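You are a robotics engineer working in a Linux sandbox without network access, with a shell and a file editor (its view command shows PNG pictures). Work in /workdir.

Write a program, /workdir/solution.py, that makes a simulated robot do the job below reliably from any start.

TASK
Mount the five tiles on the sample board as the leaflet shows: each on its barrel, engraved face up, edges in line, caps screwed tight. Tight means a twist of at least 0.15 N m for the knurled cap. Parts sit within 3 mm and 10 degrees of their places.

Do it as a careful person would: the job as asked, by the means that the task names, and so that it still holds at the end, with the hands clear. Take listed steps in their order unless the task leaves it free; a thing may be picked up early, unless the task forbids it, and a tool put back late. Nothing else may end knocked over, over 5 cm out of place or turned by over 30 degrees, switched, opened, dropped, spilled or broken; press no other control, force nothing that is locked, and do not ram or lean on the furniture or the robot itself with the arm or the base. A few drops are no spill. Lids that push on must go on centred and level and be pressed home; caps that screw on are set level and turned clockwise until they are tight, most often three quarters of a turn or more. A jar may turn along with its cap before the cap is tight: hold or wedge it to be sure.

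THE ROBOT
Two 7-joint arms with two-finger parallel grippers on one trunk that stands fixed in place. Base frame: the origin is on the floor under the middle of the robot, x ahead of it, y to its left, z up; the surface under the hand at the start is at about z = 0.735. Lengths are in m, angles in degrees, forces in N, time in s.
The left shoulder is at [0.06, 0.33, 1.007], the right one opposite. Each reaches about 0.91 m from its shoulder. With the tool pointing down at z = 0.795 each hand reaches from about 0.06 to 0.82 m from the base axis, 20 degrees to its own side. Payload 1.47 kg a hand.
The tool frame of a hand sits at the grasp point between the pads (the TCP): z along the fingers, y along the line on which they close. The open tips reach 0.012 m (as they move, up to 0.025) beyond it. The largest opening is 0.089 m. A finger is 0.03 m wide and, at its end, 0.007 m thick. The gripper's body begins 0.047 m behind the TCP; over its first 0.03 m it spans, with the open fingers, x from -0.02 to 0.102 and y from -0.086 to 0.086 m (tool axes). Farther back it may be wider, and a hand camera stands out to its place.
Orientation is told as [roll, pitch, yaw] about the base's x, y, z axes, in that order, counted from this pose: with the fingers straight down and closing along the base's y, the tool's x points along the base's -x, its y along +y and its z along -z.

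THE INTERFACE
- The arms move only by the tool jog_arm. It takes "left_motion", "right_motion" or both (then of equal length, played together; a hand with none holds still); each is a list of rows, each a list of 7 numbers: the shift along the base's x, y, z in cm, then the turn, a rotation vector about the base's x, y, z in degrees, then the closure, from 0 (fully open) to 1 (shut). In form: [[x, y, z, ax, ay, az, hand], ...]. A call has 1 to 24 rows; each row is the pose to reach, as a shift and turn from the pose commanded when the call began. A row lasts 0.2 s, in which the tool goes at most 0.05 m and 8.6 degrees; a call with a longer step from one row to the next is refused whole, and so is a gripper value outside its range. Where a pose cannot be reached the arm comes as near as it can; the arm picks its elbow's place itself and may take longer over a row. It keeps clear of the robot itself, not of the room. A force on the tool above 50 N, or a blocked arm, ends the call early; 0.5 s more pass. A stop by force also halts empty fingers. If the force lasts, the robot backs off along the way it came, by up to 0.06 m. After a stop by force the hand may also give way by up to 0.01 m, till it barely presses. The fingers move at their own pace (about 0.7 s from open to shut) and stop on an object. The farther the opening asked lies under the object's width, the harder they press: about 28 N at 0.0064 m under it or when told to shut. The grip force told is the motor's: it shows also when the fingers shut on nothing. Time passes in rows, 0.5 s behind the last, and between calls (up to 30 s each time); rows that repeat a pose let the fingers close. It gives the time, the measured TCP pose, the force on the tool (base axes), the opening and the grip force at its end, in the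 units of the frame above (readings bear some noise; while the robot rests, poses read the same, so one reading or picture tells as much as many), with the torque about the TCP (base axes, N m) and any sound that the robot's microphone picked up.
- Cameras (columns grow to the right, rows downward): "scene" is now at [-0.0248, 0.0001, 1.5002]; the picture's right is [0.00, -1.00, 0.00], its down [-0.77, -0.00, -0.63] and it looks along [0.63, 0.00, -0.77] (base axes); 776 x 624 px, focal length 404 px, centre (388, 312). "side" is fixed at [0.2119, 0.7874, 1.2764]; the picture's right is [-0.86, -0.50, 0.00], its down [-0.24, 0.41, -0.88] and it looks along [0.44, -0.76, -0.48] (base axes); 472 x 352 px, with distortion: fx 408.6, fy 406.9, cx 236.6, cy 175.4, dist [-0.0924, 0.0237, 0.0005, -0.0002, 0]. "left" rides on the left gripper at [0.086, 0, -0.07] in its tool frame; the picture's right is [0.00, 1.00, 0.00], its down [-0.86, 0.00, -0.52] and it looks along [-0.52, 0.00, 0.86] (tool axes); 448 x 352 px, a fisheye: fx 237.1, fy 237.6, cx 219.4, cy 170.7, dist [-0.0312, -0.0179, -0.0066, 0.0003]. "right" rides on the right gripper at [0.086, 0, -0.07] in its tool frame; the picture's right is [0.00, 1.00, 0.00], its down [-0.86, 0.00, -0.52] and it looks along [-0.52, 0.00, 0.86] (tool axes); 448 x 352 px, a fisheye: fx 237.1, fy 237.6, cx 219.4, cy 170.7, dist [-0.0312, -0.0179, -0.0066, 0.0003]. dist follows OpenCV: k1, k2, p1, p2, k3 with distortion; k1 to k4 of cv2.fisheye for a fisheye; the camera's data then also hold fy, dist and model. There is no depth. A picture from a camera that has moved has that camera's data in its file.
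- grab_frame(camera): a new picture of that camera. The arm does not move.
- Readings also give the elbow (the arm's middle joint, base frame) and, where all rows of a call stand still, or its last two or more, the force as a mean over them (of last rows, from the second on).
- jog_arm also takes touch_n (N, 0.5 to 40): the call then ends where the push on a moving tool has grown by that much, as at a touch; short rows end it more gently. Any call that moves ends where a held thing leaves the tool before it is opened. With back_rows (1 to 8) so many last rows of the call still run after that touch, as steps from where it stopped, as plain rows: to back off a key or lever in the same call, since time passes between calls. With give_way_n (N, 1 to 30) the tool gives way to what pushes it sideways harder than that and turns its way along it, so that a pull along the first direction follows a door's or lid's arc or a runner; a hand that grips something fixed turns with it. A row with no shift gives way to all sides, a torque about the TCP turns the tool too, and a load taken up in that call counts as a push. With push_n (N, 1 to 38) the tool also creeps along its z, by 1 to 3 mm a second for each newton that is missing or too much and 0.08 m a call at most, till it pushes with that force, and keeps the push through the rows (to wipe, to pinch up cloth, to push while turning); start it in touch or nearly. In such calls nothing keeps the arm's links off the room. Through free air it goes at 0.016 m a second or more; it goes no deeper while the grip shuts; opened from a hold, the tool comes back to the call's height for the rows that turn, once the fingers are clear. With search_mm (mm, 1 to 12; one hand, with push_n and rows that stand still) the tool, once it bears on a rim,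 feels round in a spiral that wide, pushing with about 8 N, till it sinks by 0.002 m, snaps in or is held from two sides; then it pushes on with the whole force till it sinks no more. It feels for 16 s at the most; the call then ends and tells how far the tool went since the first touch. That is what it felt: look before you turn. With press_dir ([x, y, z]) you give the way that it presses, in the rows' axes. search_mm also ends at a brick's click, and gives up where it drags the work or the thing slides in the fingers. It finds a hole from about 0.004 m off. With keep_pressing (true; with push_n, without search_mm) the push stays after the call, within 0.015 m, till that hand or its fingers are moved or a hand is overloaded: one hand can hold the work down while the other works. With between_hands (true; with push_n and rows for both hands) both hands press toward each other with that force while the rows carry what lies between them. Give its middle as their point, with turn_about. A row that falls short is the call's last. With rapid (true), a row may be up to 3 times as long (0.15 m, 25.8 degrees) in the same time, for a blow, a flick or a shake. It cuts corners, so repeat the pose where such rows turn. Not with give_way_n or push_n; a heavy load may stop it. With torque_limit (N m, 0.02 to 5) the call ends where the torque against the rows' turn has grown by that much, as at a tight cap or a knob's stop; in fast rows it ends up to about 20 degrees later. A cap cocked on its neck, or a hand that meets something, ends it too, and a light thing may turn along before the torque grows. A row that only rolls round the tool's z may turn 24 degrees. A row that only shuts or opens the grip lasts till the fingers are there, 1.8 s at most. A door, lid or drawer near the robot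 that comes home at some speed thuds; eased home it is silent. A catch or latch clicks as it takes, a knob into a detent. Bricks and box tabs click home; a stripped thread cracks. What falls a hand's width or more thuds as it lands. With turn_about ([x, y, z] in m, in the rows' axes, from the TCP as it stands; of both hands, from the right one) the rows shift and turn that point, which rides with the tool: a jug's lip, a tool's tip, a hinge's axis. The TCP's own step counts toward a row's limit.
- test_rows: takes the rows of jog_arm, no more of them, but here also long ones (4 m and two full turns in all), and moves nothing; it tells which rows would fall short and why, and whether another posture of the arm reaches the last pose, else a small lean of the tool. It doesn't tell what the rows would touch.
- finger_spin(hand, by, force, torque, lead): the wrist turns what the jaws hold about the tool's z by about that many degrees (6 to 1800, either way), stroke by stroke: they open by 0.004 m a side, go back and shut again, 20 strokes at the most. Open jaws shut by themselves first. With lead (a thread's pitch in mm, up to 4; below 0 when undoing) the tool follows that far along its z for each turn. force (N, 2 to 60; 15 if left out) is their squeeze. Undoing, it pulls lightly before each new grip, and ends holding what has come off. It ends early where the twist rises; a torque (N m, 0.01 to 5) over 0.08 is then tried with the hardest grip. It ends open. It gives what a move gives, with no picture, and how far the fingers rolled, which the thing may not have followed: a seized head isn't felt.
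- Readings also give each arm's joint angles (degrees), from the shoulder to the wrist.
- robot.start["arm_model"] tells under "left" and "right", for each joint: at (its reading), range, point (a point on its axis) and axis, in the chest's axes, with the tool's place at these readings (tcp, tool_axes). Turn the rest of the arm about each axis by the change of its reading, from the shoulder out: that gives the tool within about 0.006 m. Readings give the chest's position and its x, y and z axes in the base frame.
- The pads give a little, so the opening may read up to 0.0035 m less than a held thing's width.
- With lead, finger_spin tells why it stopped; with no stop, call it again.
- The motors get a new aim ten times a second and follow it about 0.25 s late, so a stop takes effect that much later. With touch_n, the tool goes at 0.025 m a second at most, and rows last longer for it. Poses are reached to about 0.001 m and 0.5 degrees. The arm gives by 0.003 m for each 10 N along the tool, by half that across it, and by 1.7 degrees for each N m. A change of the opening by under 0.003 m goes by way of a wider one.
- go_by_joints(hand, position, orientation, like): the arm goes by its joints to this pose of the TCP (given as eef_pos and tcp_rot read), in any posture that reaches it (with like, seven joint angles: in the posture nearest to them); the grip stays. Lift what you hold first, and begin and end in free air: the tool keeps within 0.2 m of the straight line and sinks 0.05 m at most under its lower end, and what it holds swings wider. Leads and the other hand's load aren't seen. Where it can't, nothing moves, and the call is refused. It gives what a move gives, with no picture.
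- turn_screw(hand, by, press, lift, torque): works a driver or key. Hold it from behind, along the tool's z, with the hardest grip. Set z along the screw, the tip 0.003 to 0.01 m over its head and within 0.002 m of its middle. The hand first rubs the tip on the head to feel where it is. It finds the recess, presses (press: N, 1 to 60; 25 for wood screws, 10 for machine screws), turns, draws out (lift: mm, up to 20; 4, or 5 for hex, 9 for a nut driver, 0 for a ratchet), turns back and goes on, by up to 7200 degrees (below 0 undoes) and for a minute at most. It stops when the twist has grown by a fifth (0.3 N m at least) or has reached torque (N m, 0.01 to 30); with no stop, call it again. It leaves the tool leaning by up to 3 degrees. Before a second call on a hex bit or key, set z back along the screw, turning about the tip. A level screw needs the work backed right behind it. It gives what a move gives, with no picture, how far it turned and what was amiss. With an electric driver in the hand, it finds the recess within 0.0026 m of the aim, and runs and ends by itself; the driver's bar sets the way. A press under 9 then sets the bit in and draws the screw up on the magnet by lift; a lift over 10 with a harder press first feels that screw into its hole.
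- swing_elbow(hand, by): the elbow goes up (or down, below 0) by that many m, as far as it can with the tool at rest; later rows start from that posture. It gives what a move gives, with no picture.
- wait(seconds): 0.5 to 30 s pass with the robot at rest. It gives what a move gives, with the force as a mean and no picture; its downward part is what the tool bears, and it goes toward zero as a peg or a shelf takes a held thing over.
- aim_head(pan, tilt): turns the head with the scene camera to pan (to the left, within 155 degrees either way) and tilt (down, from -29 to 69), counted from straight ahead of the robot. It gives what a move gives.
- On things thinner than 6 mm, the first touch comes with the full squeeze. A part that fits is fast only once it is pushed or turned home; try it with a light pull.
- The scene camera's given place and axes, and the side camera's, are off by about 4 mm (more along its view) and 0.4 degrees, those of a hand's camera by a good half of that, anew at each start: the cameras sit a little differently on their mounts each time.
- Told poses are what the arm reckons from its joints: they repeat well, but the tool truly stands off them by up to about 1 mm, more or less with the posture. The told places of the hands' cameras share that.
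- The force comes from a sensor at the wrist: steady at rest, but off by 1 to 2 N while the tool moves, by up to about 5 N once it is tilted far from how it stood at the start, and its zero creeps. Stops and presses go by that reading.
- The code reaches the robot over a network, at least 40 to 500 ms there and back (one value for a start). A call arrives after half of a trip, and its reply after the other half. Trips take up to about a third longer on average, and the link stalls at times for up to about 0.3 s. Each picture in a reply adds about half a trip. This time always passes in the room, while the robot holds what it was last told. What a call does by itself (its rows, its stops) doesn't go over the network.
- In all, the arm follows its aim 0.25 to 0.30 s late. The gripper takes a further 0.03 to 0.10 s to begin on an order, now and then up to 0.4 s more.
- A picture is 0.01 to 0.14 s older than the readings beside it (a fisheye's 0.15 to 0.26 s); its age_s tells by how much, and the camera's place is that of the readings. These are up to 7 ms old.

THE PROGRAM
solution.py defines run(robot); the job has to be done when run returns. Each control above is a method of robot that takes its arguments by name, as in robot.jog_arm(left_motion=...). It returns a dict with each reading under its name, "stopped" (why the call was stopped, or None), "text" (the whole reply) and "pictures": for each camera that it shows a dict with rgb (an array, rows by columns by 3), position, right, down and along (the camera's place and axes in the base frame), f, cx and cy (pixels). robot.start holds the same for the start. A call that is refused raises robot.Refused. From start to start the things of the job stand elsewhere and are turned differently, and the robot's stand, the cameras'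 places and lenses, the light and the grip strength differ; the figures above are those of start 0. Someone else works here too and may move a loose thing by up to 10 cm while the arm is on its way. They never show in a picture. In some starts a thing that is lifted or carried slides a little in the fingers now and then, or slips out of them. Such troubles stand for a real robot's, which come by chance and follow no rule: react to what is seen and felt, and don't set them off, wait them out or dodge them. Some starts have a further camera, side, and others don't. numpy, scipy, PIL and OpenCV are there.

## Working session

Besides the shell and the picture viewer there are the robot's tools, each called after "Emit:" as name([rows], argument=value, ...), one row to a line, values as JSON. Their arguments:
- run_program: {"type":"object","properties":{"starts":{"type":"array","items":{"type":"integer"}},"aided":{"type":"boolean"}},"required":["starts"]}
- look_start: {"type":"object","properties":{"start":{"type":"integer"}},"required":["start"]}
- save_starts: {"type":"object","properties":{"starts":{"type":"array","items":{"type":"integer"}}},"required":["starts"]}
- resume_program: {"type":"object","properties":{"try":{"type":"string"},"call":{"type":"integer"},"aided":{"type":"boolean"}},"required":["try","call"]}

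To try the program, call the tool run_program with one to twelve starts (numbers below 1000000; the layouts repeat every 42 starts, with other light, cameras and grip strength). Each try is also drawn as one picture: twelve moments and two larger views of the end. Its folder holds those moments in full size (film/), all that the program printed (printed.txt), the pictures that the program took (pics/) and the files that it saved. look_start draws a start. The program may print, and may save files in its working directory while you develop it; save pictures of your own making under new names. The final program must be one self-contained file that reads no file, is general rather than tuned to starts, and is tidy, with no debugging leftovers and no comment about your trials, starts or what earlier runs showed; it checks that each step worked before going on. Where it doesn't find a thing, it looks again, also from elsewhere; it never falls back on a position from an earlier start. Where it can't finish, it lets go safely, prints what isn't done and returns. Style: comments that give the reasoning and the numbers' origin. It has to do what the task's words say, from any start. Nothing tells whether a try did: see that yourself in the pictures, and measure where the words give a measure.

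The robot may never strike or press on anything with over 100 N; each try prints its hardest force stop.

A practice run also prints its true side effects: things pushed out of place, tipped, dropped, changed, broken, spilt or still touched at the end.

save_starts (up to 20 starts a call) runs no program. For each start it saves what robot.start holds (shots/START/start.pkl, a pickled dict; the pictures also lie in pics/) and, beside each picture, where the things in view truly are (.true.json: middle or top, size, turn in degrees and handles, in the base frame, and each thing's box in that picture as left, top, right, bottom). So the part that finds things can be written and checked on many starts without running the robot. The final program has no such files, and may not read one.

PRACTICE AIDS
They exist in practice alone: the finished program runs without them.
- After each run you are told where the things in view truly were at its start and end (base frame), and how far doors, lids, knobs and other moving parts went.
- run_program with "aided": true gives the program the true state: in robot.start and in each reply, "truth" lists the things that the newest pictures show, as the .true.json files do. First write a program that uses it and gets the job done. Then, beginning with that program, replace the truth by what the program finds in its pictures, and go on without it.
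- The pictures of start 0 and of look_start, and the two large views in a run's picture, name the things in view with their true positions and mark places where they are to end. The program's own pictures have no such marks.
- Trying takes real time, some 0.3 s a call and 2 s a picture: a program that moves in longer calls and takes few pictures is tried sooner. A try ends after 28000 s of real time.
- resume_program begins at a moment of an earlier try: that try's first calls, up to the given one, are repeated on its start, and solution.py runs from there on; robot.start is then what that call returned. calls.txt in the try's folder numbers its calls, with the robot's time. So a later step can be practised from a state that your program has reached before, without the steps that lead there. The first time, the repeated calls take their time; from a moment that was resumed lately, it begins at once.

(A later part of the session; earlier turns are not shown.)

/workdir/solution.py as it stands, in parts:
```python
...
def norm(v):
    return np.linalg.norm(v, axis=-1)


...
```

Emit:
run_program(starts=[400,403,406,409,412,415,418,421,424,427,430,433], aided=false)

```text
start 400: the program ran to its end; ended at 1297 s after 795 calls; force stops 0; side effects: none; picture: runs/031_start400/film.png
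truly, at the start (base frame, m): grey sample board middle [0.608, 0.203, 0.763], turned -90.0 degrees; short barrel middle [0.684, 0.609, 0.742], turned 69.0 degrees; white tile middle [0.735, 0.27, 0.739], turned 120.0 degrees; tall barrel middle [0.451, 0.34, 0.749], turned -144.0 degrees; red tile middle [0.466, 0.505, 0.739], turned -60.0 degrees; short barrel middle [0.439, -0.211, 0.742], turned -141.0 degrees; beige tile middle [0.734, 0.042, 0.739], turned -165.0 degrees; tall barrel middle [0.53, -0.178, 0.749], turned -140.0 degrees; teal tile middle [0.684, 0.52, 0.739], turned 174.0 degrees; short barrel middle [0.55, -0.017, 0.742], turned -111.0 degrees; black tile middle [0.531, -0.089, 0.739], turned -164.0 degrees; knurled cap middle [0.384, 0.459, 0.742], turned -56.0 degrees; knurled cap middle [0.654, 0.446, 0.742], turned 80.0 degrees; knurled cap middle [0.717, -0.086, 0.742], turned -70.0 degrees; knurled cap middle [0.457, 0.233, 0.742], turned 169.0 degrees; knurled cap middle [0.472, 0.061, 0.742], turned -115.0 degrees
truly, at the end (base frame, m): grey sample board middle [0.605, 0.204, 0.763], turned -90.0 degrees; short barrel middle [0.596, 0.328, 0.756], turned 49.0 degrees; white tile middle [0.595, 0.328, 0.767], turned 150.0 degrees; tall barrel middle [0.632, 0.266, 0.763], turned -144.0 degrees; red tile middle [0.632, 0.266, 0.781], turned -89.0 degrees; short barrel middle [0.596, 0.079, 0.756], turned -85.0 degrees; beige tile middle [0.596, 0.203, 0.767], turned -90.0 degrees; tall barrel middle [0.632, 0.142, 0.763], turned -93.0 degrees; teal tile middle [0.632, 0.142, 0.781], turned 150.0 degrees; short barrel middle [0.596, 0.203, 0.756], turned -75.0 degrees; black tile middle [0.596, 0.08, 0.767], turned -149.0 degrees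; knurled cap middle [0.632, 0.266, 0.792], turned 115.0 degrees; knurled cap middle [0.596, 0.328, 0.778], turned 44.0 degrees; knurled cap middle [0.632, 0.142, 0.792], turned -51.0 degrees; knurled cap middle [0.596, 0.204, 0.778], turned 162.0 degrees; knurled cap middle [0.596, 0.08, 0.778], turned -101.0 degrees
Setback: the fingers did not close on the short barrel
Setback: the beige tile has slipped out of the fingers
All done.

start 403: the program ran to its end; ended at 1466 s after 934 calls; force stops 0; side effects: none; picture: runs/031_start403/film.png
truly, at the start (base frame, m): grey sample board middle [0.649, 0.145, 0.763], turned -164.0 degrees; short barrel middle [0.609, 0.538, 0.742], turned -15.0 degrees; white tile middle [0.737, 0.703, 0.739], turned -107.0 degrees; tall barrel middle [0.569, 0.371, 0.749], turned -59.0 degrees; red tile middle [0.727, 0.456, 0.739], turned 96.0 degrees; short barrel middle [0.573, -0.121, 0.742], turned 56.0 degrees; beige tile middle [0.66, -0.162, 0.739], turned 29.0 degrees; tall barrel middle [0.796, -0.135, 0.749], turned 109.0 degrees; teal tile middle [0.528, 0.581, 0.739], turned 81.0 degrees; short barrel middle [0.523, -0.167, 0.742], turned -114.0 degrees; black tile middle [0.89, -0.237, 0.739], turned 170.0 degrees; knurled cap middle [0.734, 0.316, 0.742], turned -132.0 degrees; knurled cap middle [0.521, 0.326, 0.742], turned 54.0 degrees; knurled cap middle [0.803, -0.241, 0.742], turned 22.0 degrees; knurled cap middle [0.485, -0.029, 0.742], turned 57.0 degrees; knurled cap middle [0.546, -0.281, 0.742], turned -141.0 degrees
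truly, at the end (base frame, m): grey sample board middle [0.644, 0.146, 0.763], turned -164.0 degrees; short barrel middle [0.522, 0.121, 0.756], turned -111.0 degrees; white tile middle [0.761, 0.189, 0.767], turned -164.0 degrees; tall barrel middle [0.711, 0.137, 0.763], turned -147.0 degrees; red tile middle [0.711, 0.137, 0.781], turned 16.0 degrees; short barrel middle [0.761, 0.189, 0.756], turned 29.0 degrees; beige tile middle [0.642, 0.155, 0.767], turned 16.0 degrees; tall barrel middle [0.592, 0.104, 0.763], turned -159.0 degrees; teal tile middle [0.592, 0.104, 0.781], turned 17.0 degrees; short barrel middle [0.642, 0.155, 0.756], turned -145.0 degrees; black tile middle [0.523, 0.121, 0.767], turned -104.0 degrees; knurled cap middle [0.761, 0.189, 0.778], turned -97.0 degrees; knurled cap middle [0.642, 0.155, 0.778], turned -50.0 degrees; knurled cap middle [0.711, 0.137, 0.792], turned -23.0 degrees; knurled cap middle [0.522, 0.121, 0.778], turned 6.0 degrees; knurled cap middle [0.592, 0.103, 0.792], turned -57.0 degrees
All done.

start 406: the program ran to its end; ended at 3662 s after 1589 calls; force stops 0; side effects: none; picture: runs/031_start406/film.png
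truly, at the start (base frame, m): grey sample board middle [0.647, 0.063, 0.763], turned -6.0 degrees; short barrel middle [0.519, 0.522, 0.742], turned 122.0 degrees; white tile middle [0.788, 0.223, 0.739], turned 45.0 degrees; tall barrel middle [0.621, 0.233, 0.749], turned 49.0 degrees; red tile middle [0.762, 0.398, 0.739], turned 62.0 degrees; short barrel middle [0.7, -0.216, 0.742], turned -148.0 degrees; beige tile middle [0.702, -0.316, 0.739], turned 154.0 degrees; tall barrel middle [0.467, -0.231, 0.749], turned -33.0 degrees; teal tile middle [0.691, 0.205, 0.739], turned 80.0 degrees; short barrel middle [0.81, -0.135, 0.742], turned -74.0 degrees; black tile middle [0.613, -0.194, 0.739], turned 53.0 degrees; knurled cap middle [0.588, 0.487, 0.742], turned -149.0 degrees; knurled cap middle [0.632, 0.421, 0.742], turned 75.0 degrees; knurled cap middle [0.771, -0.417, 0.742], turned -67.0 degrees; knurled cap middle [0.512, -0.069, 0.742], turned 59.0 degrees; knurled cap middle [0.619, -0.11, 0.742], turned -23.0 degrees
truly, at the end (base frame, m): grey sample board middle [0.649, 0.06, 0.763], turned -7.0 degrees; short barrel middle [0.526, 0.066, 0.756], turned 4.0 degrees; white tile middle [0.525, 0.066, 0.767], turned -7.0 degrees; tall barrel middle [0.591, 0.094, 0.763], turned -38.0 degrees; red tile middle [0.591, 0.094, 0.781], turned -6.0 degrees; short barrel middle [0.649, 0.051, 0.756], turned -76.0 degrees; beige tile middle [0.648, 0.051, 0.767], turned -128.0 degrees; tall barrel middle [0.714, 0.079, 0.763], turned -75.0 degrees; teal tile middle [0.714, 0.079, 0.781], turned 52.0 degrees; short barrel middle [0.771, 0.036, 0.756], turned -91.0 degrees; black tile middle [0.771, 0.036, 0.767], turned 113.0 degrees; knurled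 cap middle [0.721, 0.185, 0.742], turned -177.0 degrees; knurled cap middle [0.648, 0.051, 0.778], turned 124.0 degrees; knurled cap middle [0.771, -0.417, 0.742], turned -67.0 degrees; knurled cap middle [0.525, 0.066, 0.778], turned 143.0 degrees; knurled cap middle [0.771, 0.036, 0.778], turned 22.0 degrees
Setback: the cap has slipped out of the fingers
Setback: the cap does not come free
Setback: the cap does not come free
Setback: the cap does not come free
Setback: the cap does not go onto its stud
Setback: the cap does not go onto its stud
Setback: the cap does not go onto its stud
Setback: the cap does not go onto its stud
Setback: the cap does not go onto its stud
Setback: the cap does not go onto its stud
Setback: the cap does not go onto its stud
Setback: the cap does not go onto its stud
Setback: the cap does not go onto its stud
Setback: the cap does not go onto its stud
Setback: the cap does not go onto its stud
Setback: the cap does not go onto its stud
Setback: the cap does not go onto its stud
Setback: the cap does not go onto its stud
Not done: cap for the black tile, cap for the red tile, cap for the teal tile

start 409: the program ran to its end; ended at 1444 s after 788 calls; force stops 0; side effects: none; picture: runs/031_start409/film.png
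truly, at the start (base frame, m): grey sample board middle [0.594, 0.018, 0.763], turned 21.0 degrees; short barrel middle [0.533, 0.285, 0.742], turned 19.0 degrees; white tile middle [0.752, 0.297, 0.739], turned -10.0 degrees; tall barrel middle [0.595, 0.204, 0.749], turned 27.0 degrees; red tile middle [0.747, 0.408, 0.739], turned -120.0 degrees; short barrel middle [0.515, -0.416, 0.742], turned -149.0 degrees; beige tile middle [0.651, -0.19, 0.739], turned -155.0 degrees; tall barrel middle [0.736, -0.151, 0.749], turned -16.0 degrees; teal tile middle [0.682, 0.54, 0.739], turned -89.0 degrees; short barrel middle [0.877, -0.235, 0.742], turned 118.0 degrees; black tile middle [0.414, -0.355, 0.739], turned -138.0 degrees; knurled cap middle [0.607, 0.451, 0.742], turned -63.0 degrees; knurled cap middle [0.467, 0.221, 0.742], turned 52.0 degrees; knurled cap middle [0.514, -0.261, 0.742], turned -33.0 degrees; knurled cap middle [0.526, -0.182, 0.742], turned 141.0 degrees; knurled cap middle [0.777, -0.347, 0.742], turned 13.0 degrees
truly, at the end (base frame, m): grey sample board middle [0.592, 0.016, 0.763], turned 21.0 degrees; short barrel middle [0.48, -0.037, 0.756], turned -46.0 degrees; white tile middle [0.48, -0.037, 0.767], turned -39.0 degrees; tall barrel middle [0.525, 0.019, 0.763], turned -29.0 degrees; red tile middle [0.525, 0.019, 0.781], turned -159.0 degrees; short barrel middle [0.596, 0.008, 0.756], turned -25.0 degrees; beige tile middle [0.596, 0.008, 0.767], turned -99.0 degrees; tall barrel middle [0.641, 0.064, 0.763], turned 81.0 degrees; teal tile middle [0.641, 0.064, 0.781], turned -160.0 degrees; short barrel middle [0.711, 0.053, 0.756], turned 102.0 degrees; black tile middle [0.711, 0.053, 0.767], turned -99.0 degrees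; knurled cap middle [0.711, 0.053, 0.778], turned -167.0 degrees; knurled cap middle [0.596, 0.008, 0.778], turned -15.0 degrees; knurled cap middle [0.525, 0.019, 0.792], turned 45.0 degrees; knurled cap middle [0.48, -0.037, 0.778], turned -7.0 degrees; knurled cap middle [0.64, 0.064, 0.792], turned 100.0 degrees
Setback: the white tile has slipped out of the fingers
Setback: the black tile has slipped out of the fingers
Setback: the fingers did not close on the black tile
All done.

start 412: the program ran to its end; ended at 1014 s after 618 calls; force stops 0; side effects: none; picture: runs/031_start412/film.png
truly, at the start (base frame, m): grey sample board middle [0.54, 0.014, 0.763], turned -94.0 degrees; short barrel middle [0.533, 0.268, 0.742], turned 125.0 degrees; white tile middle [0.551, 0.413, 0.739], turned -52.0 degrees; tall barrel middle [0.521, 0.317, 0.749], turned 87.0 degrees; red tile middle [0.69, 0.433, 0.739], turned 8.0 degrees; short barrel middle [0.488, -0.281, 0.742], turned -135.0 degrees; beige tile middle [0.353, -0.074, 0.739], turned -177.0 degrees; tall barrel middle [0.68, -0.344, 0.749], turned 138.0 degrees; teal tile middle [0.358, 0.532, 0.739], turned 77.0 degrees; short barrel middle [0.565, -0.339, 0.742], turned -26.0 degrees; black tile middle [0.446, -0.455, 0.739], turned -161.0 degrees; knurled cap middle [0.474, 0.453, 0.742], turned 60.0 degrees; knurled cap middle [0.623, 0.268, 0.742], turned 21.0 degrees; knurled cap middle [0.36, -0.149, 0.742], turned -32.0 degrees; knurled cap middle [0.388, 0.017, 0.742], turned 28.0 degrees; knurled cap middle [0.434, -0.208, 0.742], turned -143.0 degrees
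truly, at the end (base frame, m): grey sample board middle [0.537, 0.016, 0.763], turned -94.0 degrees; short barrel middle [0.538, 0.14, 0.756], turned 159.0 degrees; white tile middle [0.538, 0.14, 0.767], turned -95.0 degrees; tall barrel middle [0.569, 0.075, 0.763], turned 83.0 degrees; red tile middle [0.569, 0.075, 0.781], turned -35.0 degrees; short barrel middle [0.529, 0.016, 0.756], turned -146.0 degrees; beige tile middle [0.529, 0.016, 0.767], turned -155.0 degrees; tall barrel middle [0.559, -0.049, 0.763], turned 134.0 degrees; teal tile middle [0.56, -0.048, 0.781], turned 26.0 degrees; short barrel middle [0.519, -0.107, 0.756], turned -30.0 degrees; black tile middle [0.519, -0.107, 0.767], turned -95.0 degrees; knurled cap middle [0.559, -0.048, 0.792], turned 8.0 degrees; knurled cap middle [0.538, 0.14, 0.778], turned 34.0 degrees; knurled cap middle [0.569, 0.075, 0.792], turned -8.0 degrees; knurled cap middle [0.528, 0.016, 0.778], turned 40.0 degrees; knurled cap middle [0.519, -0.107, 0.778], turned -123.0 degrees
All done.

start 415: the program ran to its end; ended at 1006 s after 660 calls; force stops 0; side effects: none; picture: runs/031_start415/film.png
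truly, at the start (base frame, m): grey sample board middle [0.557, 0.118, 0.763], turned -12.0 degrees; short barrel middle [0.556, 0.481, 0.742], turned 71.0 degrees; white tile middle [0.683, 0.462, 0.739], turned 96.0 degrees; tall barrel middle [0.702, 0.26, 0.749], turned 108.0 degrees; red tile middle [0.572, 0.586, 0.739], turned -137.0 degrees; short barrel middle [0.672, -0.054, 0.742], turned 83.0 degrees; beige tile middle [0.678, -0.164, 0.739], turned 175.0 degrees; tall barrel middle [0.59, -0.28, 0.749], turned 45.0 degrees; teal tile middle [0.483, 0.462, 0.739], turned 50.0 degrees; short barrel middle [0.584, -0.371, 0.742], turned 88.0 degrees; black tile middle [0.563, -0.206, 0.739], turned 142.0 degrees; knurled cap middle [0.43, 0.549, 0.742], turned 71.0 degrees; knurled cap middle [0.49, 0.302, 0.742], turned -123.0 degrees; knurled cap middle [0.416, -0.105, 0.742], turned -166.0 degrees; knurled cap middle [0.61, -0.017, 0.742], turned 150.0 degrees; knurled cap middle [0.418, -0.38, 0.742], turned -136.0 degrees
truly, at the end (base frame, m): grey sample board middle [0.555, 0.118, 0.763], turned -12.0 degrees; short barrel middle [0.674, 0.084, 0.756], turned -48.0 degrees; white tile middle [0.432, 0.136, 0.767], turned -12.0 degrees; tall barrel middle [0.5, 0.158, 0.763], turned 12.0 degrees; red tile middle [0.5, 0.158, 0.781], turned 108.0 degrees; short barrel middle [0.432, 0.135, 0.756], turned 137.0 degrees; beige tile middle [0.554, 0.11, 0.767], turned -132.0 degrees; tall barrel middle [0.621, 0.132, 0.763], turned 0.0 degrees; teal tile middle [0.622, 0.132, 0.781], turned -12.0 degrees; short barrel middle [0.554, 0.11, 0.756], turned 171.0 degrees; black tile middle [0.675, 0.084, 0.767], turned 107.0 degrees; knurled cap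 middle [0.5, 0.158, 0.792], turned 93.0 degrees; knurled cap middle [0.432, 0.135, 0.778], turned -69.0 degrees; knurled cap middle [0.674, 0.084, 0.778], turned -61.0 degrees; knurled cap middle [0.553, 0.11, 0.778], turned -120.0 degrees; knurled cap middle [0.621, 0.132, 0.792], turned -8.0 degrees
All done.

start 418: the program ran to its end; ended at 1166 s after 704 calls; force stops 0; side effects: none; picture: runs/031_start418/film.png
truly, at the start (base frame, m): grey sample board middle [0.655, 0.038, 0.763], turned 87.0 degrees; short barrel middle [0.499, -0.009, 0.742], turned -148.0 degrees; white tile middle [0.83, 0.398, 0.739], turned 75.0 degrees; tall barrel middle [0.584, 0.335, 0.749], turned 0.0 degrees; red tile middle [0.598, 0.541, 0.739], turned 115.0 degrees; short barrel middle [0.835, -0.467, 0.742], turned -132.0 degrees; beige tile middle [0.684, -0.247, 0.739], turned -74.0 degrees; tall barrel middle [0.509, -0.131, 0.749], turned -139.0 degrees; teal tile middle [0.72, 0.335, 0.739], turned -136.0 degrees; short barrel middle [0.517, -0.323, 0.742], turned -38.0 degrees; black tile middle [0.864, -0.242, 0.739], turned -58.0 degrees; knurled cap middle [0.633, 0.307, 0.742], turned 165.0 degrees; knurled cap middle [0.509, 0.227, 0.742], turned 130.0 degrees; knurled cap middle [0.59, -0.213, 0.742], turned 37.0 degrees; knurled cap middle [0.672, -0.336, 0.742], turned 39.0 degrees; knurled cap middle [0.723, -0.359, 0.742], turned -47.0 degrees
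truly, at the end (base frame, m): grey sample board middle [0.652, 0.037, 0.763], turned 87.0 degrees; short barrel middle [0.656, -0.087, 0.756], turned 172.0 degrees; white tile middle [0.656, -0.087, 0.767], turned 27.0 degrees; tall barrel middle [0.628, 0.101, 0.763], turned -3.0 degrees; red tile middle [0.622, -0.024, 0.781], turned 87.0 degrees; short barrel middle [0.668, 0.16, 0.756], turned -54.0 degrees; beige tile middle [0.661, 0.037, 0.767], turned -33.0 degrees; tall barrel middle [0.623, -0.023, 0.763], turned -96.0 degrees; teal tile middle [0.629, 0.1, 0.781], turned -152.0 degrees; short barrel middle [0.661, 0.036, 0.756], turned -42.0 degrees; black tile middle [0.667, 0.161, 0.767], turned -33.0 degrees; knurled cap middle [0.667, 0.161, 0.778], turned 137.0 degrees; knurled cap middle [0.622, -0.023, 0.792], turned 113.0 degrees; knurled cap middle [0.655, -0.087, 0.778], turned -10.0 degrees; knurled cap middle [0.661, 0.037, 0.778], turned 15.0 degrees; knurled cap middle [0.628, 0.1, 0.792], turned 0.0 degrees
All done.

start 421: the program ran to its end; ended at 1316 s after 755 calls; force stops 0; side effects: none; picture: runs/031_start421/film.png
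truly, at the start (base frame, m): grey sample board middle [0.682, 0.173, 0.763], turned -80.0 degrees; short barrel middle [0.719, 0.615, 0.742], turned -121.0 degrees; white tile middle [0.852, 0.547, 0.739], turned 140.0 degrees; tall barrel middle [0.479, 0.44, 0.749], turned 80.0 degrees; red tile middle [0.546, 0.585, 0.739], turned 94.0 degrees; short barrel middle [0.511, 0.091, 0.742], turned 77.0 degrees; beige tile middle [0.643, -0.079, 0.739], turned 116.0 degrees; tall barrel middle [0.584, -0.228, 0.749], turned -166.0 degrees; teal tile middle [0.728, 0.42, 0.739], turned -55.0 degrees; short barrel middle [0.724, -0.086, 0.742], turned 85.0 degrees; black tile middle [0.777, -0.287, 0.739], turned 74.0 degrees; knurled cap middle [0.648, 0.483, 0.742], turned -104.0 degrees; knurled cap middle [0.538, 0.277, 0.742], turned 172.0 degrees; knurled cap middle [0.479, 0.291, 0.742], turned 10.0 degrees; knurled cap middle [0.491, -0.191, 0.742], turned 125.0 degrees; knurled cap middle [0.669, -0.232, 0.742], turned 143.0 degrees
truly, at the end (base frame, m): grey sample board middle [0.677, 0.172, 0.763], turned -80.0 degrees; short barrel middle [0.668, 0.171, 0.756], turned -133.0 degrees; white tile middle [0.646, 0.293, 0.767], turned 100.0 degrees; tall barrel middle [0.692, 0.238, 0.763], turned 76.0 degrees; red tile middle [0.692, 0.238, 0.781], turned 40.0 degrees; short barrel middle [0.646, 0.292, 0.756], turned 115.0 degrees; beige tile middle [0.668, 0.17, 0.767], turned 160.0 degrees; tall barrel middle [0.715, 0.116, 0.763], turned -104.0 degrees; teal tile middle [0.715, 0.116, 0.781], turned -79.0 degrees; short barrel middle [0.69, 0.049, 0.756], turned 141.0 degrees; black tile middle [0.69, 0.049, 0.767], turned 100.0 degrees; knurled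 cap middle [0.692, 0.238, 0.792], turned -137.0 degrees; knurled cap middle [0.646, 0.293, 0.778], turned 159.0 degrees; knurled cap middle [0.668, 0.171, 0.778], turned -2.0 degrees; knurled cap middle [0.69, 0.049, 0.778], turned 155.0 degrees; knurled cap middle [0.714, 0.116, 0.792], turned 175.0 degrees
Setback: the left arm fell short
All done.

start 424: the program ran to its end; ended at 1220 s after 761 calls; force stops 0; side effects: none; picture: runs/031_start424/film.png
truly, at the start (base frame, m): grey sample board middle [0.631, 0.012, 0.763], turned 177.0 degrees; short barrel middle [0.65, 0.348, 0.742], turned -101.0 degrees; white tile middle [0.645, 0.436, 0.739], turned 60.0 degrees; tall barrel middle [0.765, 0.191, 0.749], turned -132.0 degrees; red tile middle [0.536, 0.358, 0.739], turned -124.0 degrees; short barrel middle [0.531, -0.362, 0.742], turned 127.0 degrees; beige tile middle [0.658, -0.198, 0.739], turned 93.0 degrees; tall barrel middle [0.807, -0.29, 0.749], turned -34.0 degrees; teal tile middle [0.636, 0.208, 0.739], turned -102.0 degrees; short barrel middle [0.631, -0.264, 0.742], turned -177.0 degrees; black tile middle [0.869, -0.386, 0.739], turned -120.0 degrees; knurled cap middle [0.795, 0.267, 0.742], turned -94.0 degrees; knurled cap middle [0.69, 0.574, 0.742], turned -155.0 degrees; knurled cap middle [0.575, -0.202, 0.742], turned 53.0 degrees; knurled cap middle [0.582, -0.456, 0.742], turned -74.0 degrees; knurled cap middle [0.75, -0.249, 0.742], turned 1.0 degrees
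truly, at the end (base frame, m): grey sample board middle [0.628, 0.011, 0.763], turned 177.0 degrees; short barrel middle [0.629, 0.02, 0.756], turned 162.0 degrees; white tile middle [0.752, 0.013, 0.767], turned 56.0 degrees; tall barrel middle [0.688, -0.019, 0.763], turned -100.0 degrees; red tile middle [0.688, -0.02, 0.781], turned -125.0 degrees; short barrel middle [0.504, 0.027, 0.756], turned -140.0 degrees; beige tile middle [0.628, 0.019, 0.767], turned 116.0 degrees; tall barrel middle [0.564, -0.012, 0.763], turned 48.0 degrees; teal tile middle [0.564, -0.012, 0.781], turned -126.0 degrees; short barrel middle [0.752, 0.013, 0.756], turned 160.0 degrees; black tile middle [0.504, 0.027, 0.767], turned -64.0 degrees; knurled cap middle [0.752, 0.012, 0.778], turned -155.0 degrees; knurled cap middle [0.564, -0.013, 0.792], turned 66.0 degrees; knurled cap middle [0.628, 0.02, 0.778], turned 104.0 degrees; knurled cap middle [0.688, -0.02, 0.792], turned -2.0 degrees; knurled cap middle [0.504, 0.027, 0.778], turned 46.0 degrees
All done.

start 427: the program ran to its end; ended at 1159 s after 746 calls; force stops 0; side effects: none; picture: runs/031_start427/film.png
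truly, at the start (base frame, m): grey sample board middle [0.546, 0.108, 0.763], turned -90.0 degrees; short barrel middle [0.725, 0.273, 0.742], turned 144.0 degrees; white tile middle [0.506, 0.436, 0.739], turned -166.0 degrees; tall barrel middle [0.772, 0.429, 0.749], turned -1.0 degrees; red tile middle [0.597, 0.438, 0.739], turned -76.0 degrees; short barrel middle [0.489, -0.375, 0.742], turned -87.0 degrees; beige tile middle [0.692, 0.006, 0.739], turned 125.0 degrees; tall barrel middle [0.681, -0.251, 0.749], turned 112.0 degrees; teal tile middle [0.686, 0.486, 0.739], turned -165.0 degrees; short barrel middle [0.519, -0.266, 0.742], turned 134.0 degrees; black tile middle [0.517, -0.196, 0.739], turned 88.0 degrees; knurled cap middle [0.438, 0.337, 0.742], turned -161.0 degrees; knurled cap middle [0.421, 0.107, 0.742], turned -176.0 degrees; knurled cap middle [0.373, -0.364, 0.742], turned 6.0 degrees; knurled cap middle [0.61, -0.379, 0.742], turned 70.0 degrees; knurled cap middle [0.367, -0.103, 0.742], turned -179.0 degrees
truly, at the end (base frame, m): grey sample board middle [0.545, 0.105, 0.763], turned -90.0 degrees; short barrel middle [0.536, 0.229, 0.756], turned -151.0 degrees; white tile middle [0.537, 0.229, 0.767], turned 150.0 degrees; tall barrel middle [0.572, 0.043, 0.763], turned 2.0 degrees; red tile middle [0.572, 0.167, 0.781], turned -90.0 degrees; short barrel middle [0.536, -0.019, 0.756], turned -81.0 degrees; beige tile middle [0.536, 0.105, 0.767], turned 150.0 degrees; tall barrel middle [0.572, 0.167, 0.763], turned 165.0 degrees; teal tile middle [0.572, 0.043, 0.781], turned 152.0 degrees; short barrel middle [0.536, 0.105, 0.756], turned 136.0 degrees; black tile middle [0.536, -0.018, 0.767], turned 90.0 degrees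; knurled cap middle [0.536, 0.229, 0.778], turned 171.0 degrees; knurled cap middle [0.536, 0.105, 0.778], turned -169.0 degrees; knurled cap middle [0.572, 0.043, 0.792], turned -13.0 degrees; knurled cap middle [0.572, 0.167, 0.792], turned 111.0 degrees; knurled cap middle [0.536, -0.019, 0.778], turned 41.0 degrees
Setback: the red tile has slipped out of the fingers
All done.

start 430: the program ran to its end; ended at 1293 s after 822 calls; force stops 0; side effects: none; picture: runs/031_start430/film.png
truly, at the start (base frame, m): grey sample board middle [0.721, 0.171, 0.763], turned -93.0 degrees; short barrel middle [0.568, 0.364, 0.742], turned -41.0 degrees; white tile middle [0.657, 0.528, 0.739], turned -120.0 degrees; tall barrel middle [0.559, 0.042, 0.749], turned -158.0 degrees; red tile middle [0.737, 0.426, 0.739], turned 146.0 degrees; short barrel middle [0.506, -0.132, 0.742], turned 128.0 degrees; beige tile middle [0.718, -0.105, 0.739], turned 91.0 degrees; tall barrel middle [0.577, -0.156, 0.749], turned 12.0 degrees; teal tile middle [0.556, 0.24, 0.739], turned -153.0 degrees; short barrel middle [0.679, -0.329, 0.742], turned 49.0 degrees; black tile middle [0.745, -0.247, 0.739], turned 129.0 degrees; knurled cap middle [0.597, 0.317, 0.742], turned -17.0 degrees; knurled cap middle [0.678, 0.605, 0.742], turned 86.0 degrees; knurled cap middle [0.787, -0.135, 0.742], turned -95.0 degrees; knurled cap middle [0.587, 0.14, 0.742], turned -99.0 degrees; knurled cap middle [0.569, -0.222, 0.742], turned -128.0 degrees
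truly, at the end (base frame, m): grey sample board middle [0.718, 0.17, 0.763], turned -92.0 degrees; short barrel middle [0.714, 0.294, 0.756], turned -47.0 degrees; white tile middle [0.714, 0.293, 0.767], turned -152.0 degrees; tall barrel middle [0.748, 0.231, 0.763], turned -131.0 degrees; red tile middle [0.747, 0.231, 0.781], turned 88.0 degrees; short barrel middle [0.709, 0.17, 0.756], turned 172.0 degrees; beige tile middle [0.709, 0.17, 0.767], turned 88.0 degrees; tall barrel middle [0.742, 0.107, 0.763], turned 52.0 degrees; teal tile middle [0.743, 0.107, 0.781], turned -153.0 degrees; short barrel middle [0.705, 0.046, 0.756], turned 129.0 degrees; black tile middle [0.705, 0.046, 0.767], turned 148.0 degrees; knurled cap middle [0.714, 0.294, 0.778], turned -40.0 degrees; knurled cap middle [0.705, 0.046, 0.778], turned 37.0 degrees; knurled cap middle [0.748, 0.231, 0.792], turned -72.0 degrees; knurled cap middle [0.709, 0.17, 0.778], turned -102.0 degrees; knurled cap middle [0.743, 0.107, 0.792], turned -110.0 degrees
Setback: the fingers did not close on the short barrel
All done.

start 433: the program ran to its end; ended at 982 s after 672 calls; force stops 0; side effects: none; picture: runs/031_start433/film.png
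truly, at the start (base frame, m): grey sample board middle [0.54, 0.145, 0.763], turned -88.0 degrees; short barrel middle [0.421, 0.376, 0.742], turned 157.0 degrees; white tile middle [0.526, 0.408, 0.739], turned 137.0 degrees; tall barrel middle [0.426, 0.311, 0.749], turned -64.0 degrees; red tile middle [0.653, 0.419, 0.739], turned -158.0 degrees; short barrel middle [0.483, -0.209, 0.742], turned 41.0 degrees; beige tile middle [0.703, -0.219, 0.739], turned -28.0 degrees; tall barrel middle [0.421, -0.214, 0.749], turned 165.0 degrees; teal tile middle [0.483, 0.621, 0.739], turned -154.0 degrees; short barrel middle [0.375, -0.085, 0.742], turned 100.0 degrees; black tile middle [0.544, -0.117, 0.739], turned 73.0 degrees; knurled cap middle [0.661, 0.289, 0.742], turned 56.0 degrees; knurled cap middle [0.794, 0.377, 0.742], turned 11.0 degrees; knurled cap middle [0.409, 0.172, 0.742], turned 92.0 degrees; knurled cap middle [0.724, -0.053, 0.742], turned -22.0 degrees; knurled cap middle [0.62, -0.224, 0.742], turned -97.0 degrees
truly, at the end (base frame, m): grey sample board middle [0.537, 0.145, 0.763], turned -88.0 degrees; short barrel middle [0.524, 0.269, 0.756], turned 151.0 degrees; white tile middle [0.525, 0.268, 0.767], turned 92.0 degrees; tall barrel middle [0.562, 0.208, 0.763], turned -60.0 degrees; red tile middle [0.562, 0.207, 0.781], turned 152.0 degrees; short barrel middle [0.533, 0.021, 0.756], turned 16.0 degrees; beige tile middle [0.529, 0.144, 0.767], turned -28.0 degrees; tall barrel middle [0.566, 0.083, 0.763], turned -136.0 degrees; teal tile middle [0.566, 0.083, 0.781], turned 152.0 degrees; short barrel middle [0.528, 0.144, 0.756], turned 155.0 degrees; black tile middle [0.533, 0.02, 0.767], turned 92.0 degrees; knurled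 cap middle [0.524, 0.268, 0.778], turned 35.0 degrees; knurled cap middle [0.566, 0.084, 0.792], turned -12.0 degrees; knurled cap middle [0.528, 0.144, 0.778], turned 91.0 degrees; knurled cap middle [0.562, 0.207, 0.792], turned -40.0 degrees; knurled cap middle [0.533, 0.02, 0.778], turned -133.0 degrees
Setback: the fingers did not close on the short barrel
All done.
```

```bash
cd /workdir; cmp solution.py final_v9.py && echo "solution.py unchanged"; cat > dev/check31.py <<'EOF'
import numpy as np
# true end poses as reported: board (x, y, yaw), tiles white, beige, black, red, teal (x, y, yaw), caps (x, y, z)
D = {
400: ((.605,.204,-90), [(.595,.328,150),(.596,.203,-90),(.596,.08,-149),(.632,.266,-89),(.632,.142,150)]),
403: ((.644,.146,-164), [(.761,.189,-164),(.642,.155,16),(.523,.121,-104),(.711,.137,16),(.592,.104,17)]),
406: ((.649,.06,-7), [(.525,.066,-7),(.648,.051,-128),(.771,.036,113),(.591,.094,-6),(.714,.079,52)]),
409: ((.592,.016,21), [(.48,-.037,-39),(.596,.008,-99),(.711,.053,-99),(.525,.019,-159),(.641,.064,-160)]),
412: ((.537,.016,-94), [(.538,.14,-95),(.529,.016,-155),(.519,-.107,-95),(.569,.075,-35),(.56,-.048,26)]),
415: ((.555,.118,-12), [(.432,.136,-12),(.554,.11,-132),(.675,.084,107),(.5,.158,108),(.622,.132,-12)]),
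418: ((.652,.037,87), [(.656,-.087,27),(.661,.037,-33),(.667,.161,-33),(.622,-.024,87),(.629,.1,-152)]),
421: ((.677,.172,-80), [(.646,.293,100),(.668,.17,160),(.69,.049,100),(.692,.238,40),(.715,.116,-79)]),
424: ((.628,.011,177), [(.752,.013,56),(.628,.019,116),(.504,.027,-64),(.688,-.02,-125),(.564,-.012,-126)]),
427: ((.545,.105,-90), [(.537,.229,150),(.536,.105,150),(.536,-.018,90),(.572,.167,-90),(.572,.043,152)]),
430: ((.718,.17,-92), [(.714,.293,-152),(.709,.17,88),(.705,.046,148),(.747,.231,88),(.743,.107,-153)]),
433: ((.537,.145,-88), [(.525,.268,92),(.529,.144,-28),(.533,.02,92),(.562,.207,152),(.566,.083,152)]),
}
rel = {}
for s, (b, tiles) in D.items():
    a = np.radians(b[2]); R = np.array([[np.cos(a), np.sin(a)], [-np.sin(a), np.cos(a)]])
    rel[s] = np.array([R @ (np.array(t[:2]) - b[:2]) for t in tiles]) * 1e3
mean = np.mean(list(rel.values()), 0)
print(np.round(mean, 1))
for s, (b, tiles) in D.items():
    print(s, 'max offset mm %.1f' % np.linalg.norm(rel[s] - mean, axis=1).max(), 'yaw errors', [(t[2] - b[2] + 30) % 60 - 30 for t in tiles])
EOF
python3 dev/check31.py; grep -n -i -E "start [0-9]|trial|earlier run|DBG|open\(" solution.py | head
```

```text
solution.py unchanged
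[[-123.8   -8.8]
 [   0.4   -8.7]
 [ 124.1   -8.8]
 [ -61.8   27.1]
 [  62.2   26.9]]
400 max offset mm 1.2 yaw errors [0, 0, 1, 1, 0]
403 max offset mm 1.1 yaw errors [0, 0, 0, 0, 1]
406 max offset mm 0.5 yaw errors [0, -1, 0, 1, -1]
409 max offset mm 0.8 yaw errors [0, 0, 0, 0, -1]
412 max offset mm 1.2 yaw errors [-1, -1, -1, -1, 0]
415 max offset mm 0.9 yaw errors [0, 0, -1, 0, 0]
418 max offset mm 1.7 yaw errors [0, 0, 0, 0, 1]
421 max offset mm 1.0 yaw errors [0, 0, 0, 0, 1]
424 max offset mm 0.9 yaw errors [-1, -1, -1, -2, -3]
427 max offset mm 1.1 yaw errors [0, 0, 0, 0, 2]
430 max offset mm 1.1 yaw errors [0, 0, 0, 0, -1]
433 max offset mm 1.2 yaw errors [0, 0, 0, 0, 0]
530:        def in_the_open(xy, margin):
535:            colour = in_the_open(plan.xy[i], 0.015) and tile_colour(tile_shades(self.view, plan.xy[i]))
544:            if alone and self.to_edge[i] > 0.015 and in_the_open(plan.xy[i], 0.006) and all(
```

View /workdir/runs/031_start406/film.png

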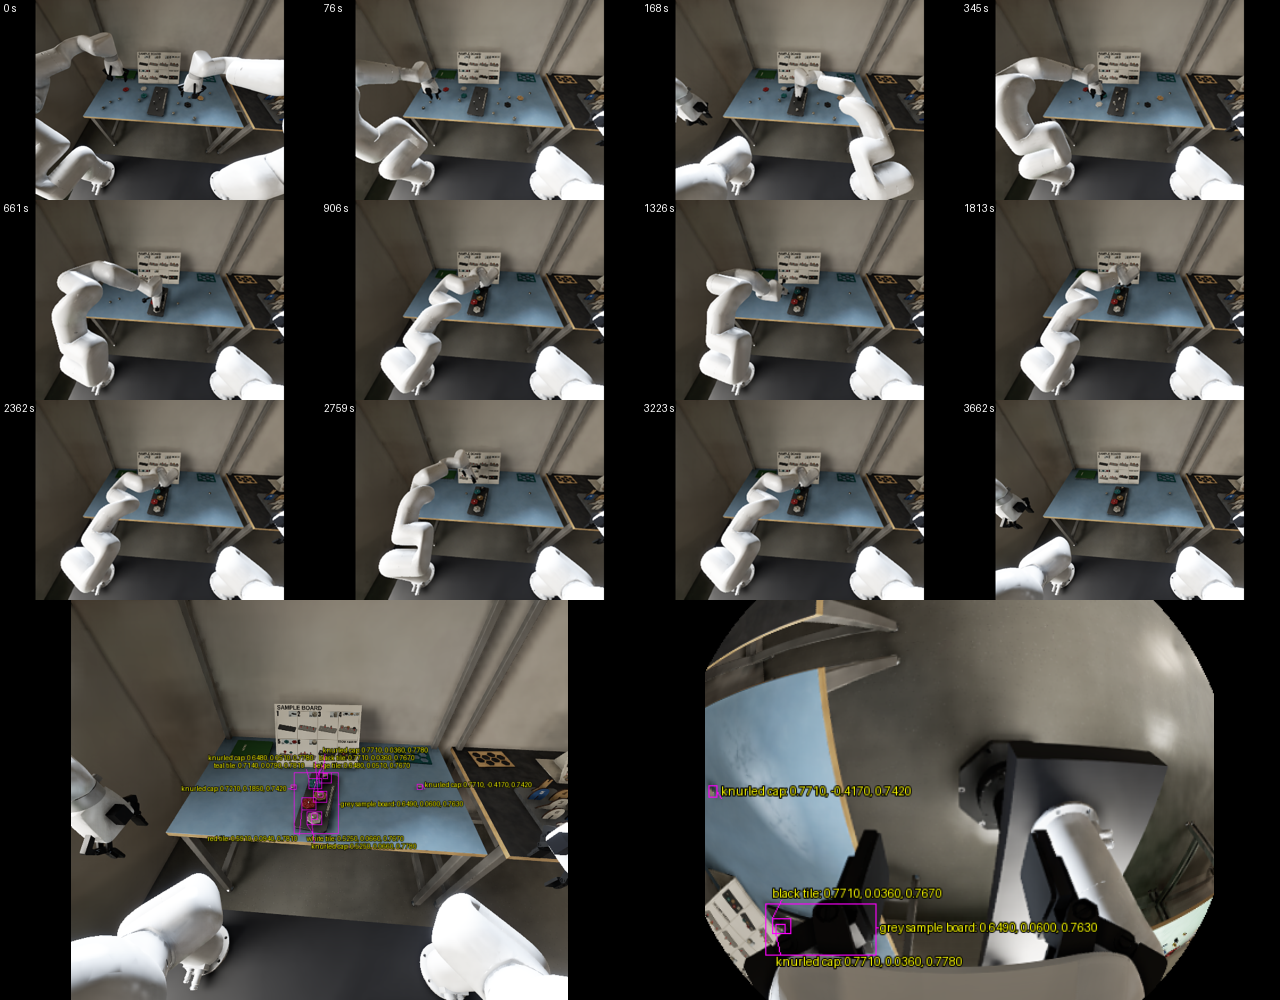

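```bash
cd /workdir; sed -n 1,4p runs/031_start406/calls.txt | cut -c1-220; echo ...; grep -n -i -E "left the|leaves|slip|lost" runs/031_start406/calls.txt | cut -c1-260 | head; echo; cat src/f_screw.py | head -150
```

```text
1 1.0 s jog_arm
2 6.0 s go_by_joints
3 7.5 s jog_arm
4 12.4 s go_by_joints
...



# ======== Screwing ========

TIGHT = 0.15        # from the task
PITCH = 0.001       # of the studs' thread
RUN_DOWN = 1450     # four turns take a cap from the start of the thread down onto its tile


class Screwing:
    """Turns one cap on its stud, stroke by stroke; `turned` counts the degrees clockwise since it was set on.

    The strokes go round the stud's axis, which also serves a hand that has to lean. The studs are fast in the board,
    and the board's weight holds it against the twist.
    """

    def __init__(self, bench, stud):
        self.bench, self.stud = bench, stud
        self.turned, self.tight = 0.0, False
        self.arm = self.lean = self.axis = self.low = self.high = None

    def begin(self, arm, lean):
        """Finds the range of swings that the hand has; it either holds the cap or hovers over it."""
        self.arm, self.lean = arm, lean
        self.axis = (arm.position + arm.axes @ arm.offset)[:2] if arm.held else self.bench.stud(self.stud)
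        arm.held = None
        cap, bearing = self.bench.seated("cap", self.stud), arm.bearing(self.axis)
        self.low = self.high = self.swing
        while self.low > -136 and self.bench.hand_fits(arm, cap, bearing + self.low - 5, lean):
            self.low -= 5
        while self.high < 136 and self.bench.hand_fits(arm, cap, bearing + self.high + 5, lean):
            self.high += 5

    @property
    def swing(self):
        return wrap(self.arm.heading - self.arm.bearing(self.axis))

    def roll(self, swing, pitch=0.0, **options):
        """Turns the hand about the stud, to a swing, and follows the thread; returns whether it was stopped."""
        while abs(swing - self.swing) > 2:
            step = 8 if self.lean else 23       # a row may turn by 8.6 degrees, or by 24 about the tool's own axis
            angle = np.clip(swing - self.swing, -24 * step, 24 * step)
            count = int(np.ceil(abs(angle) / step))
            if self.lean:
                options["turn_about"] = [*(self.axis - self.arm.position[:2]).tolist(), 0.0]
            if self.arm.jog([[0, 0, a / 360 * pitch, 0, 0, a] for a in np.linspace(0, angle, count + 1)[1:]],
                            **options):
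                return True
            if count < 24:
                break
        return False

    def grip_place(self):
        """The TCP for the cap at its present height. The fingertips stay 3.5 mm above the tile, lest they turn it."""
        rise = max((RUN_DOWN - self.turned) / 360 * PITCH, 0.0015)
        underside = at_height(self.axis, seat_height("cap", self.stud) + rise)
        return underside + grip_offset("cap", self.arm.heading, self.lean)

    def regrip(self, swing):
        """Takes hold anew at a swing; returns the moment that the sensor tells with the fingers open."""
        arm = self.arm
        if arm.closure == 1:
            arm.let_go()
        # The hand wanders by a millimetre or two as it rolls, so it turns back raised, well clear of the tile.
        arm.go(self.grip_place() + 0.009 * UP, lean=self.lean)
        if self.roll(swing):
            raise Setback("the hand was stopped while turning back")
        arm.go(self.grip_place(), lean=self.lean)
        zero = arm.read("moment")[2]
        arm.grip(0)
        if abs(arm.width - WIDTH["cap"]) > 0.003:
            self.bench.mounted.remove(("cap", self.stud))
            raise Slip("cap", self.axis, self.axis)
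        return zero

    def turn(self, angle, pitch=PITCH, **options):
        """Turns the cap by an angle, clockwise above 0; returns whether a stop ended that."""
        start, end = (self.high, self.low) if angle > 0 else (self.low, self.high)
        goal = self.turned + angle
        while abs(goal - self.turned) > 15:
            if self.arm.closure < 1 or abs(self.swing - end) < 30:
                self.regrip(start)
            before = self.swing
            stopped = self.roll(np.clip(before - (goal - self.turned), self.low, self.high), pitch, **options)
            self.turned += before - self.swing
            dbg('turn', self.stud, round(self.turned), self.arm.read('wrist_force'), self.low, self.high, stopped)  #DBG
            if stopped:
                return True
            if abs(before - self.swing) < 5:
                raise Setback("the hand does not turn")
        return False

    def twist(self):
        """The greatest clockwise twist that the cap bears before the pads slip over its corners.

        The cap has twelve corners, so steps of 3 degrees through 36 pass one. Each is read at rest, where the sensor
        is steady, and the moment is taken about the stud's axis.
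        """
        zero, most = self.regrip(self.high), 0.0
        for _ in range(12):
            self.roll(self.swing - 3)
            (dx, dy), (fx, fy, _) = self.arm.position[:2] - self.axis, self.arm.read("wrist_force")
            most = max(most, self.arm.read("moment")[2] - zero + dx * fy - dy * fx)
            if most >= TIGHT + 0.05:
                break
        dbg('TWIST', self.stud, round(self.turned), most)  #DBG
        return most

    def tighten(self):
        """Runs the cap down, draws it tight and measures that it is."""
        # A cap runs freely till it meets its tile. One that is stiff well before that is cocked and has to come off.
        while self.turn(RUN_DOWN + 540 - self.turned, torque_limit=0.1) and self.turned < RUN_DOWN - 250:
            if self.twist() > 0.1:
                self.take_off()
                raise Setback("the cap has jammed on its way down")
            self.turned += 36
        dbg('DOWN', self.stud, round(self.turned))  #DBG
        # The pads slip at 0.16 to 0.3 N m, by the grip's strength, so they cannot strip the thread. Each corner that
        # they pass draws the cap a little tighter; two turns of that are repeated if the margin is under a third.
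        twists = []
        while len(twists) < 2 and max(twists, default=0) < TIGHT + 0.05:
            self.turn(700, pitch=0)
            self.turned = RUN_DOWN
            twists.append(self.twist())
        if max(twists) < 0.05:
            self.take_off()
            raise Setback("the cap does not take its thread")
        if max(twists) < TIGHT:
            raise Setback("the cap does not get tight")
        self.tight = True

    def loosen(self):
        """Half a turn back frees the tile."""
        self.tight = False
        self.turn(-200)

    def take_off(self):
        """Unscrews the cap and ends holding it."""
        arm = self.arm
        self.tight = False
        for _ in range(4):
            self.turn(-self.turned - 540)
            self.turned = 0.0
            if arm.comes_free():
                break
        else:
            raise Setback("the cap does not come off")
        self.bench.mounted.remove(("cap", self.stud))
        arm.take(Part("cap", self.axis, foot=tip_height(self.stud) + 0.005), WIDTH["cap"])
```

```bash
cd /workdir; python3 - <<'EOF'
from PIL import Image, ImageDraw
starts = [400,403,409,412,415,418,421,424,427,430,433]
import glob, os
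print(sorted(os.listdir('runs/031_start400/film')))
sheet = Image.new('RGB', (4*400, 3*300))
for i, s in enumerate(starts):
    fs = sorted(f for f in glob.glob(f'runs/031_start{s}/film/*') if 'end' not in os.path.basename(f) and f.endswith(('.png', '.jpg')))
    im = Image.open(fs[-1]).convert('RGB')
    w, h = im.size
    im = im.crop((int(w*.25), int(h*.28), int(w*.70), int(h*.66))).resize((400, 300), Image.LANCZOS)
    ImageDraw.Draw(im).text((4, 4), f'{s} {os.path.basename(fs[-1])}', fill='yellow')
    sheet.paste(im, (i % 4 * 400, i // 4 * 300))
sheet.save('dev/ends31.png')
EOF
```

```text
['00_0s.png', '01_46s.png', '02_83s.png', '03_135s.png', '04_215s.png', '05_338s.png', '06_441s.png', '07_607s.png', '08_752s.png', '09_927s.png', '10_1088s.png', '11_1297s.png']
```

View /workdir/dev/ends31.png

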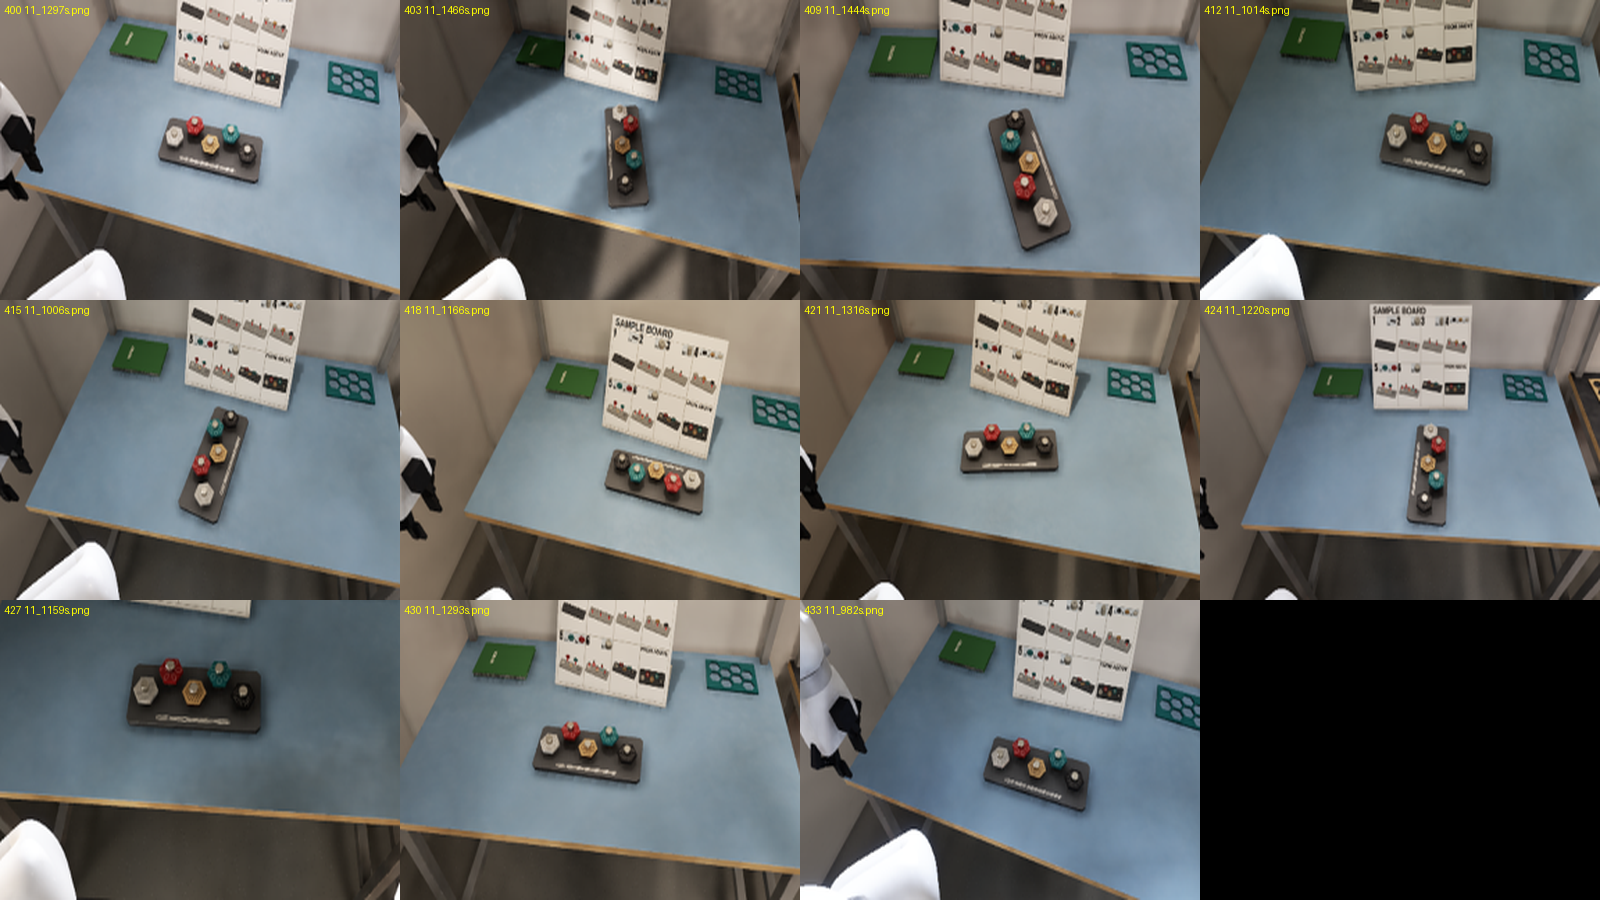

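```bash
cd /workdir; cmp solution.py final_v9.py && echo "solution.py unchanged"; for d in runs/030_start* runs/031_start*; do echo "$d: $(grep -c 'slipped out' $d/printed.txt) slips; $(tail -1 $d/printed.txt | cut -c1-70)"; done
```

```text
solution.py unchanged
runs/030_start275: 0 slips; All done.
runs/030_start277: 0 slips; All done.
runs/030_start279: 0 slips; All done.
runs/030_start281: 3 slips; Not done: cap for the teal tile
runs/030_start283: 0 slips; All done.
runs/030_start285: 0 slips; All done.
runs/030_start287: 0 slips; All done.
runs/030_start289: 0 slips; All done.
runs/030_start290: 3 slips; Not done: tall barrel for the teal tile, white tile, beige tile, black
runs/030_start291: 0 slips; All done.
runs/030_start40: 1 slips; All done.
runs/030_start41: 0 slips; All done.
runs/031_start400: 1 slips; All done.
runs/031_start403: 0 slips; All done.
runs/031_start406: 1 slips; Not done: cap for the black tile, cap for the red tile, cap for the te
runs/031_start409: 2 slips; All done.
runs/031_start412: 0 slips; All done.
runs/031_start415: 0 slips; All done.
runs/031_start418: 0 slips; All done.
runs/031_start421: 0 slips; All done.
runs/031_start424: 0 slips; All done.
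runs/031_start427: 1 slips; All done.
runs/031_start430: 0 slips; All done.
runs/031_start433: 0 slips; All done.
```

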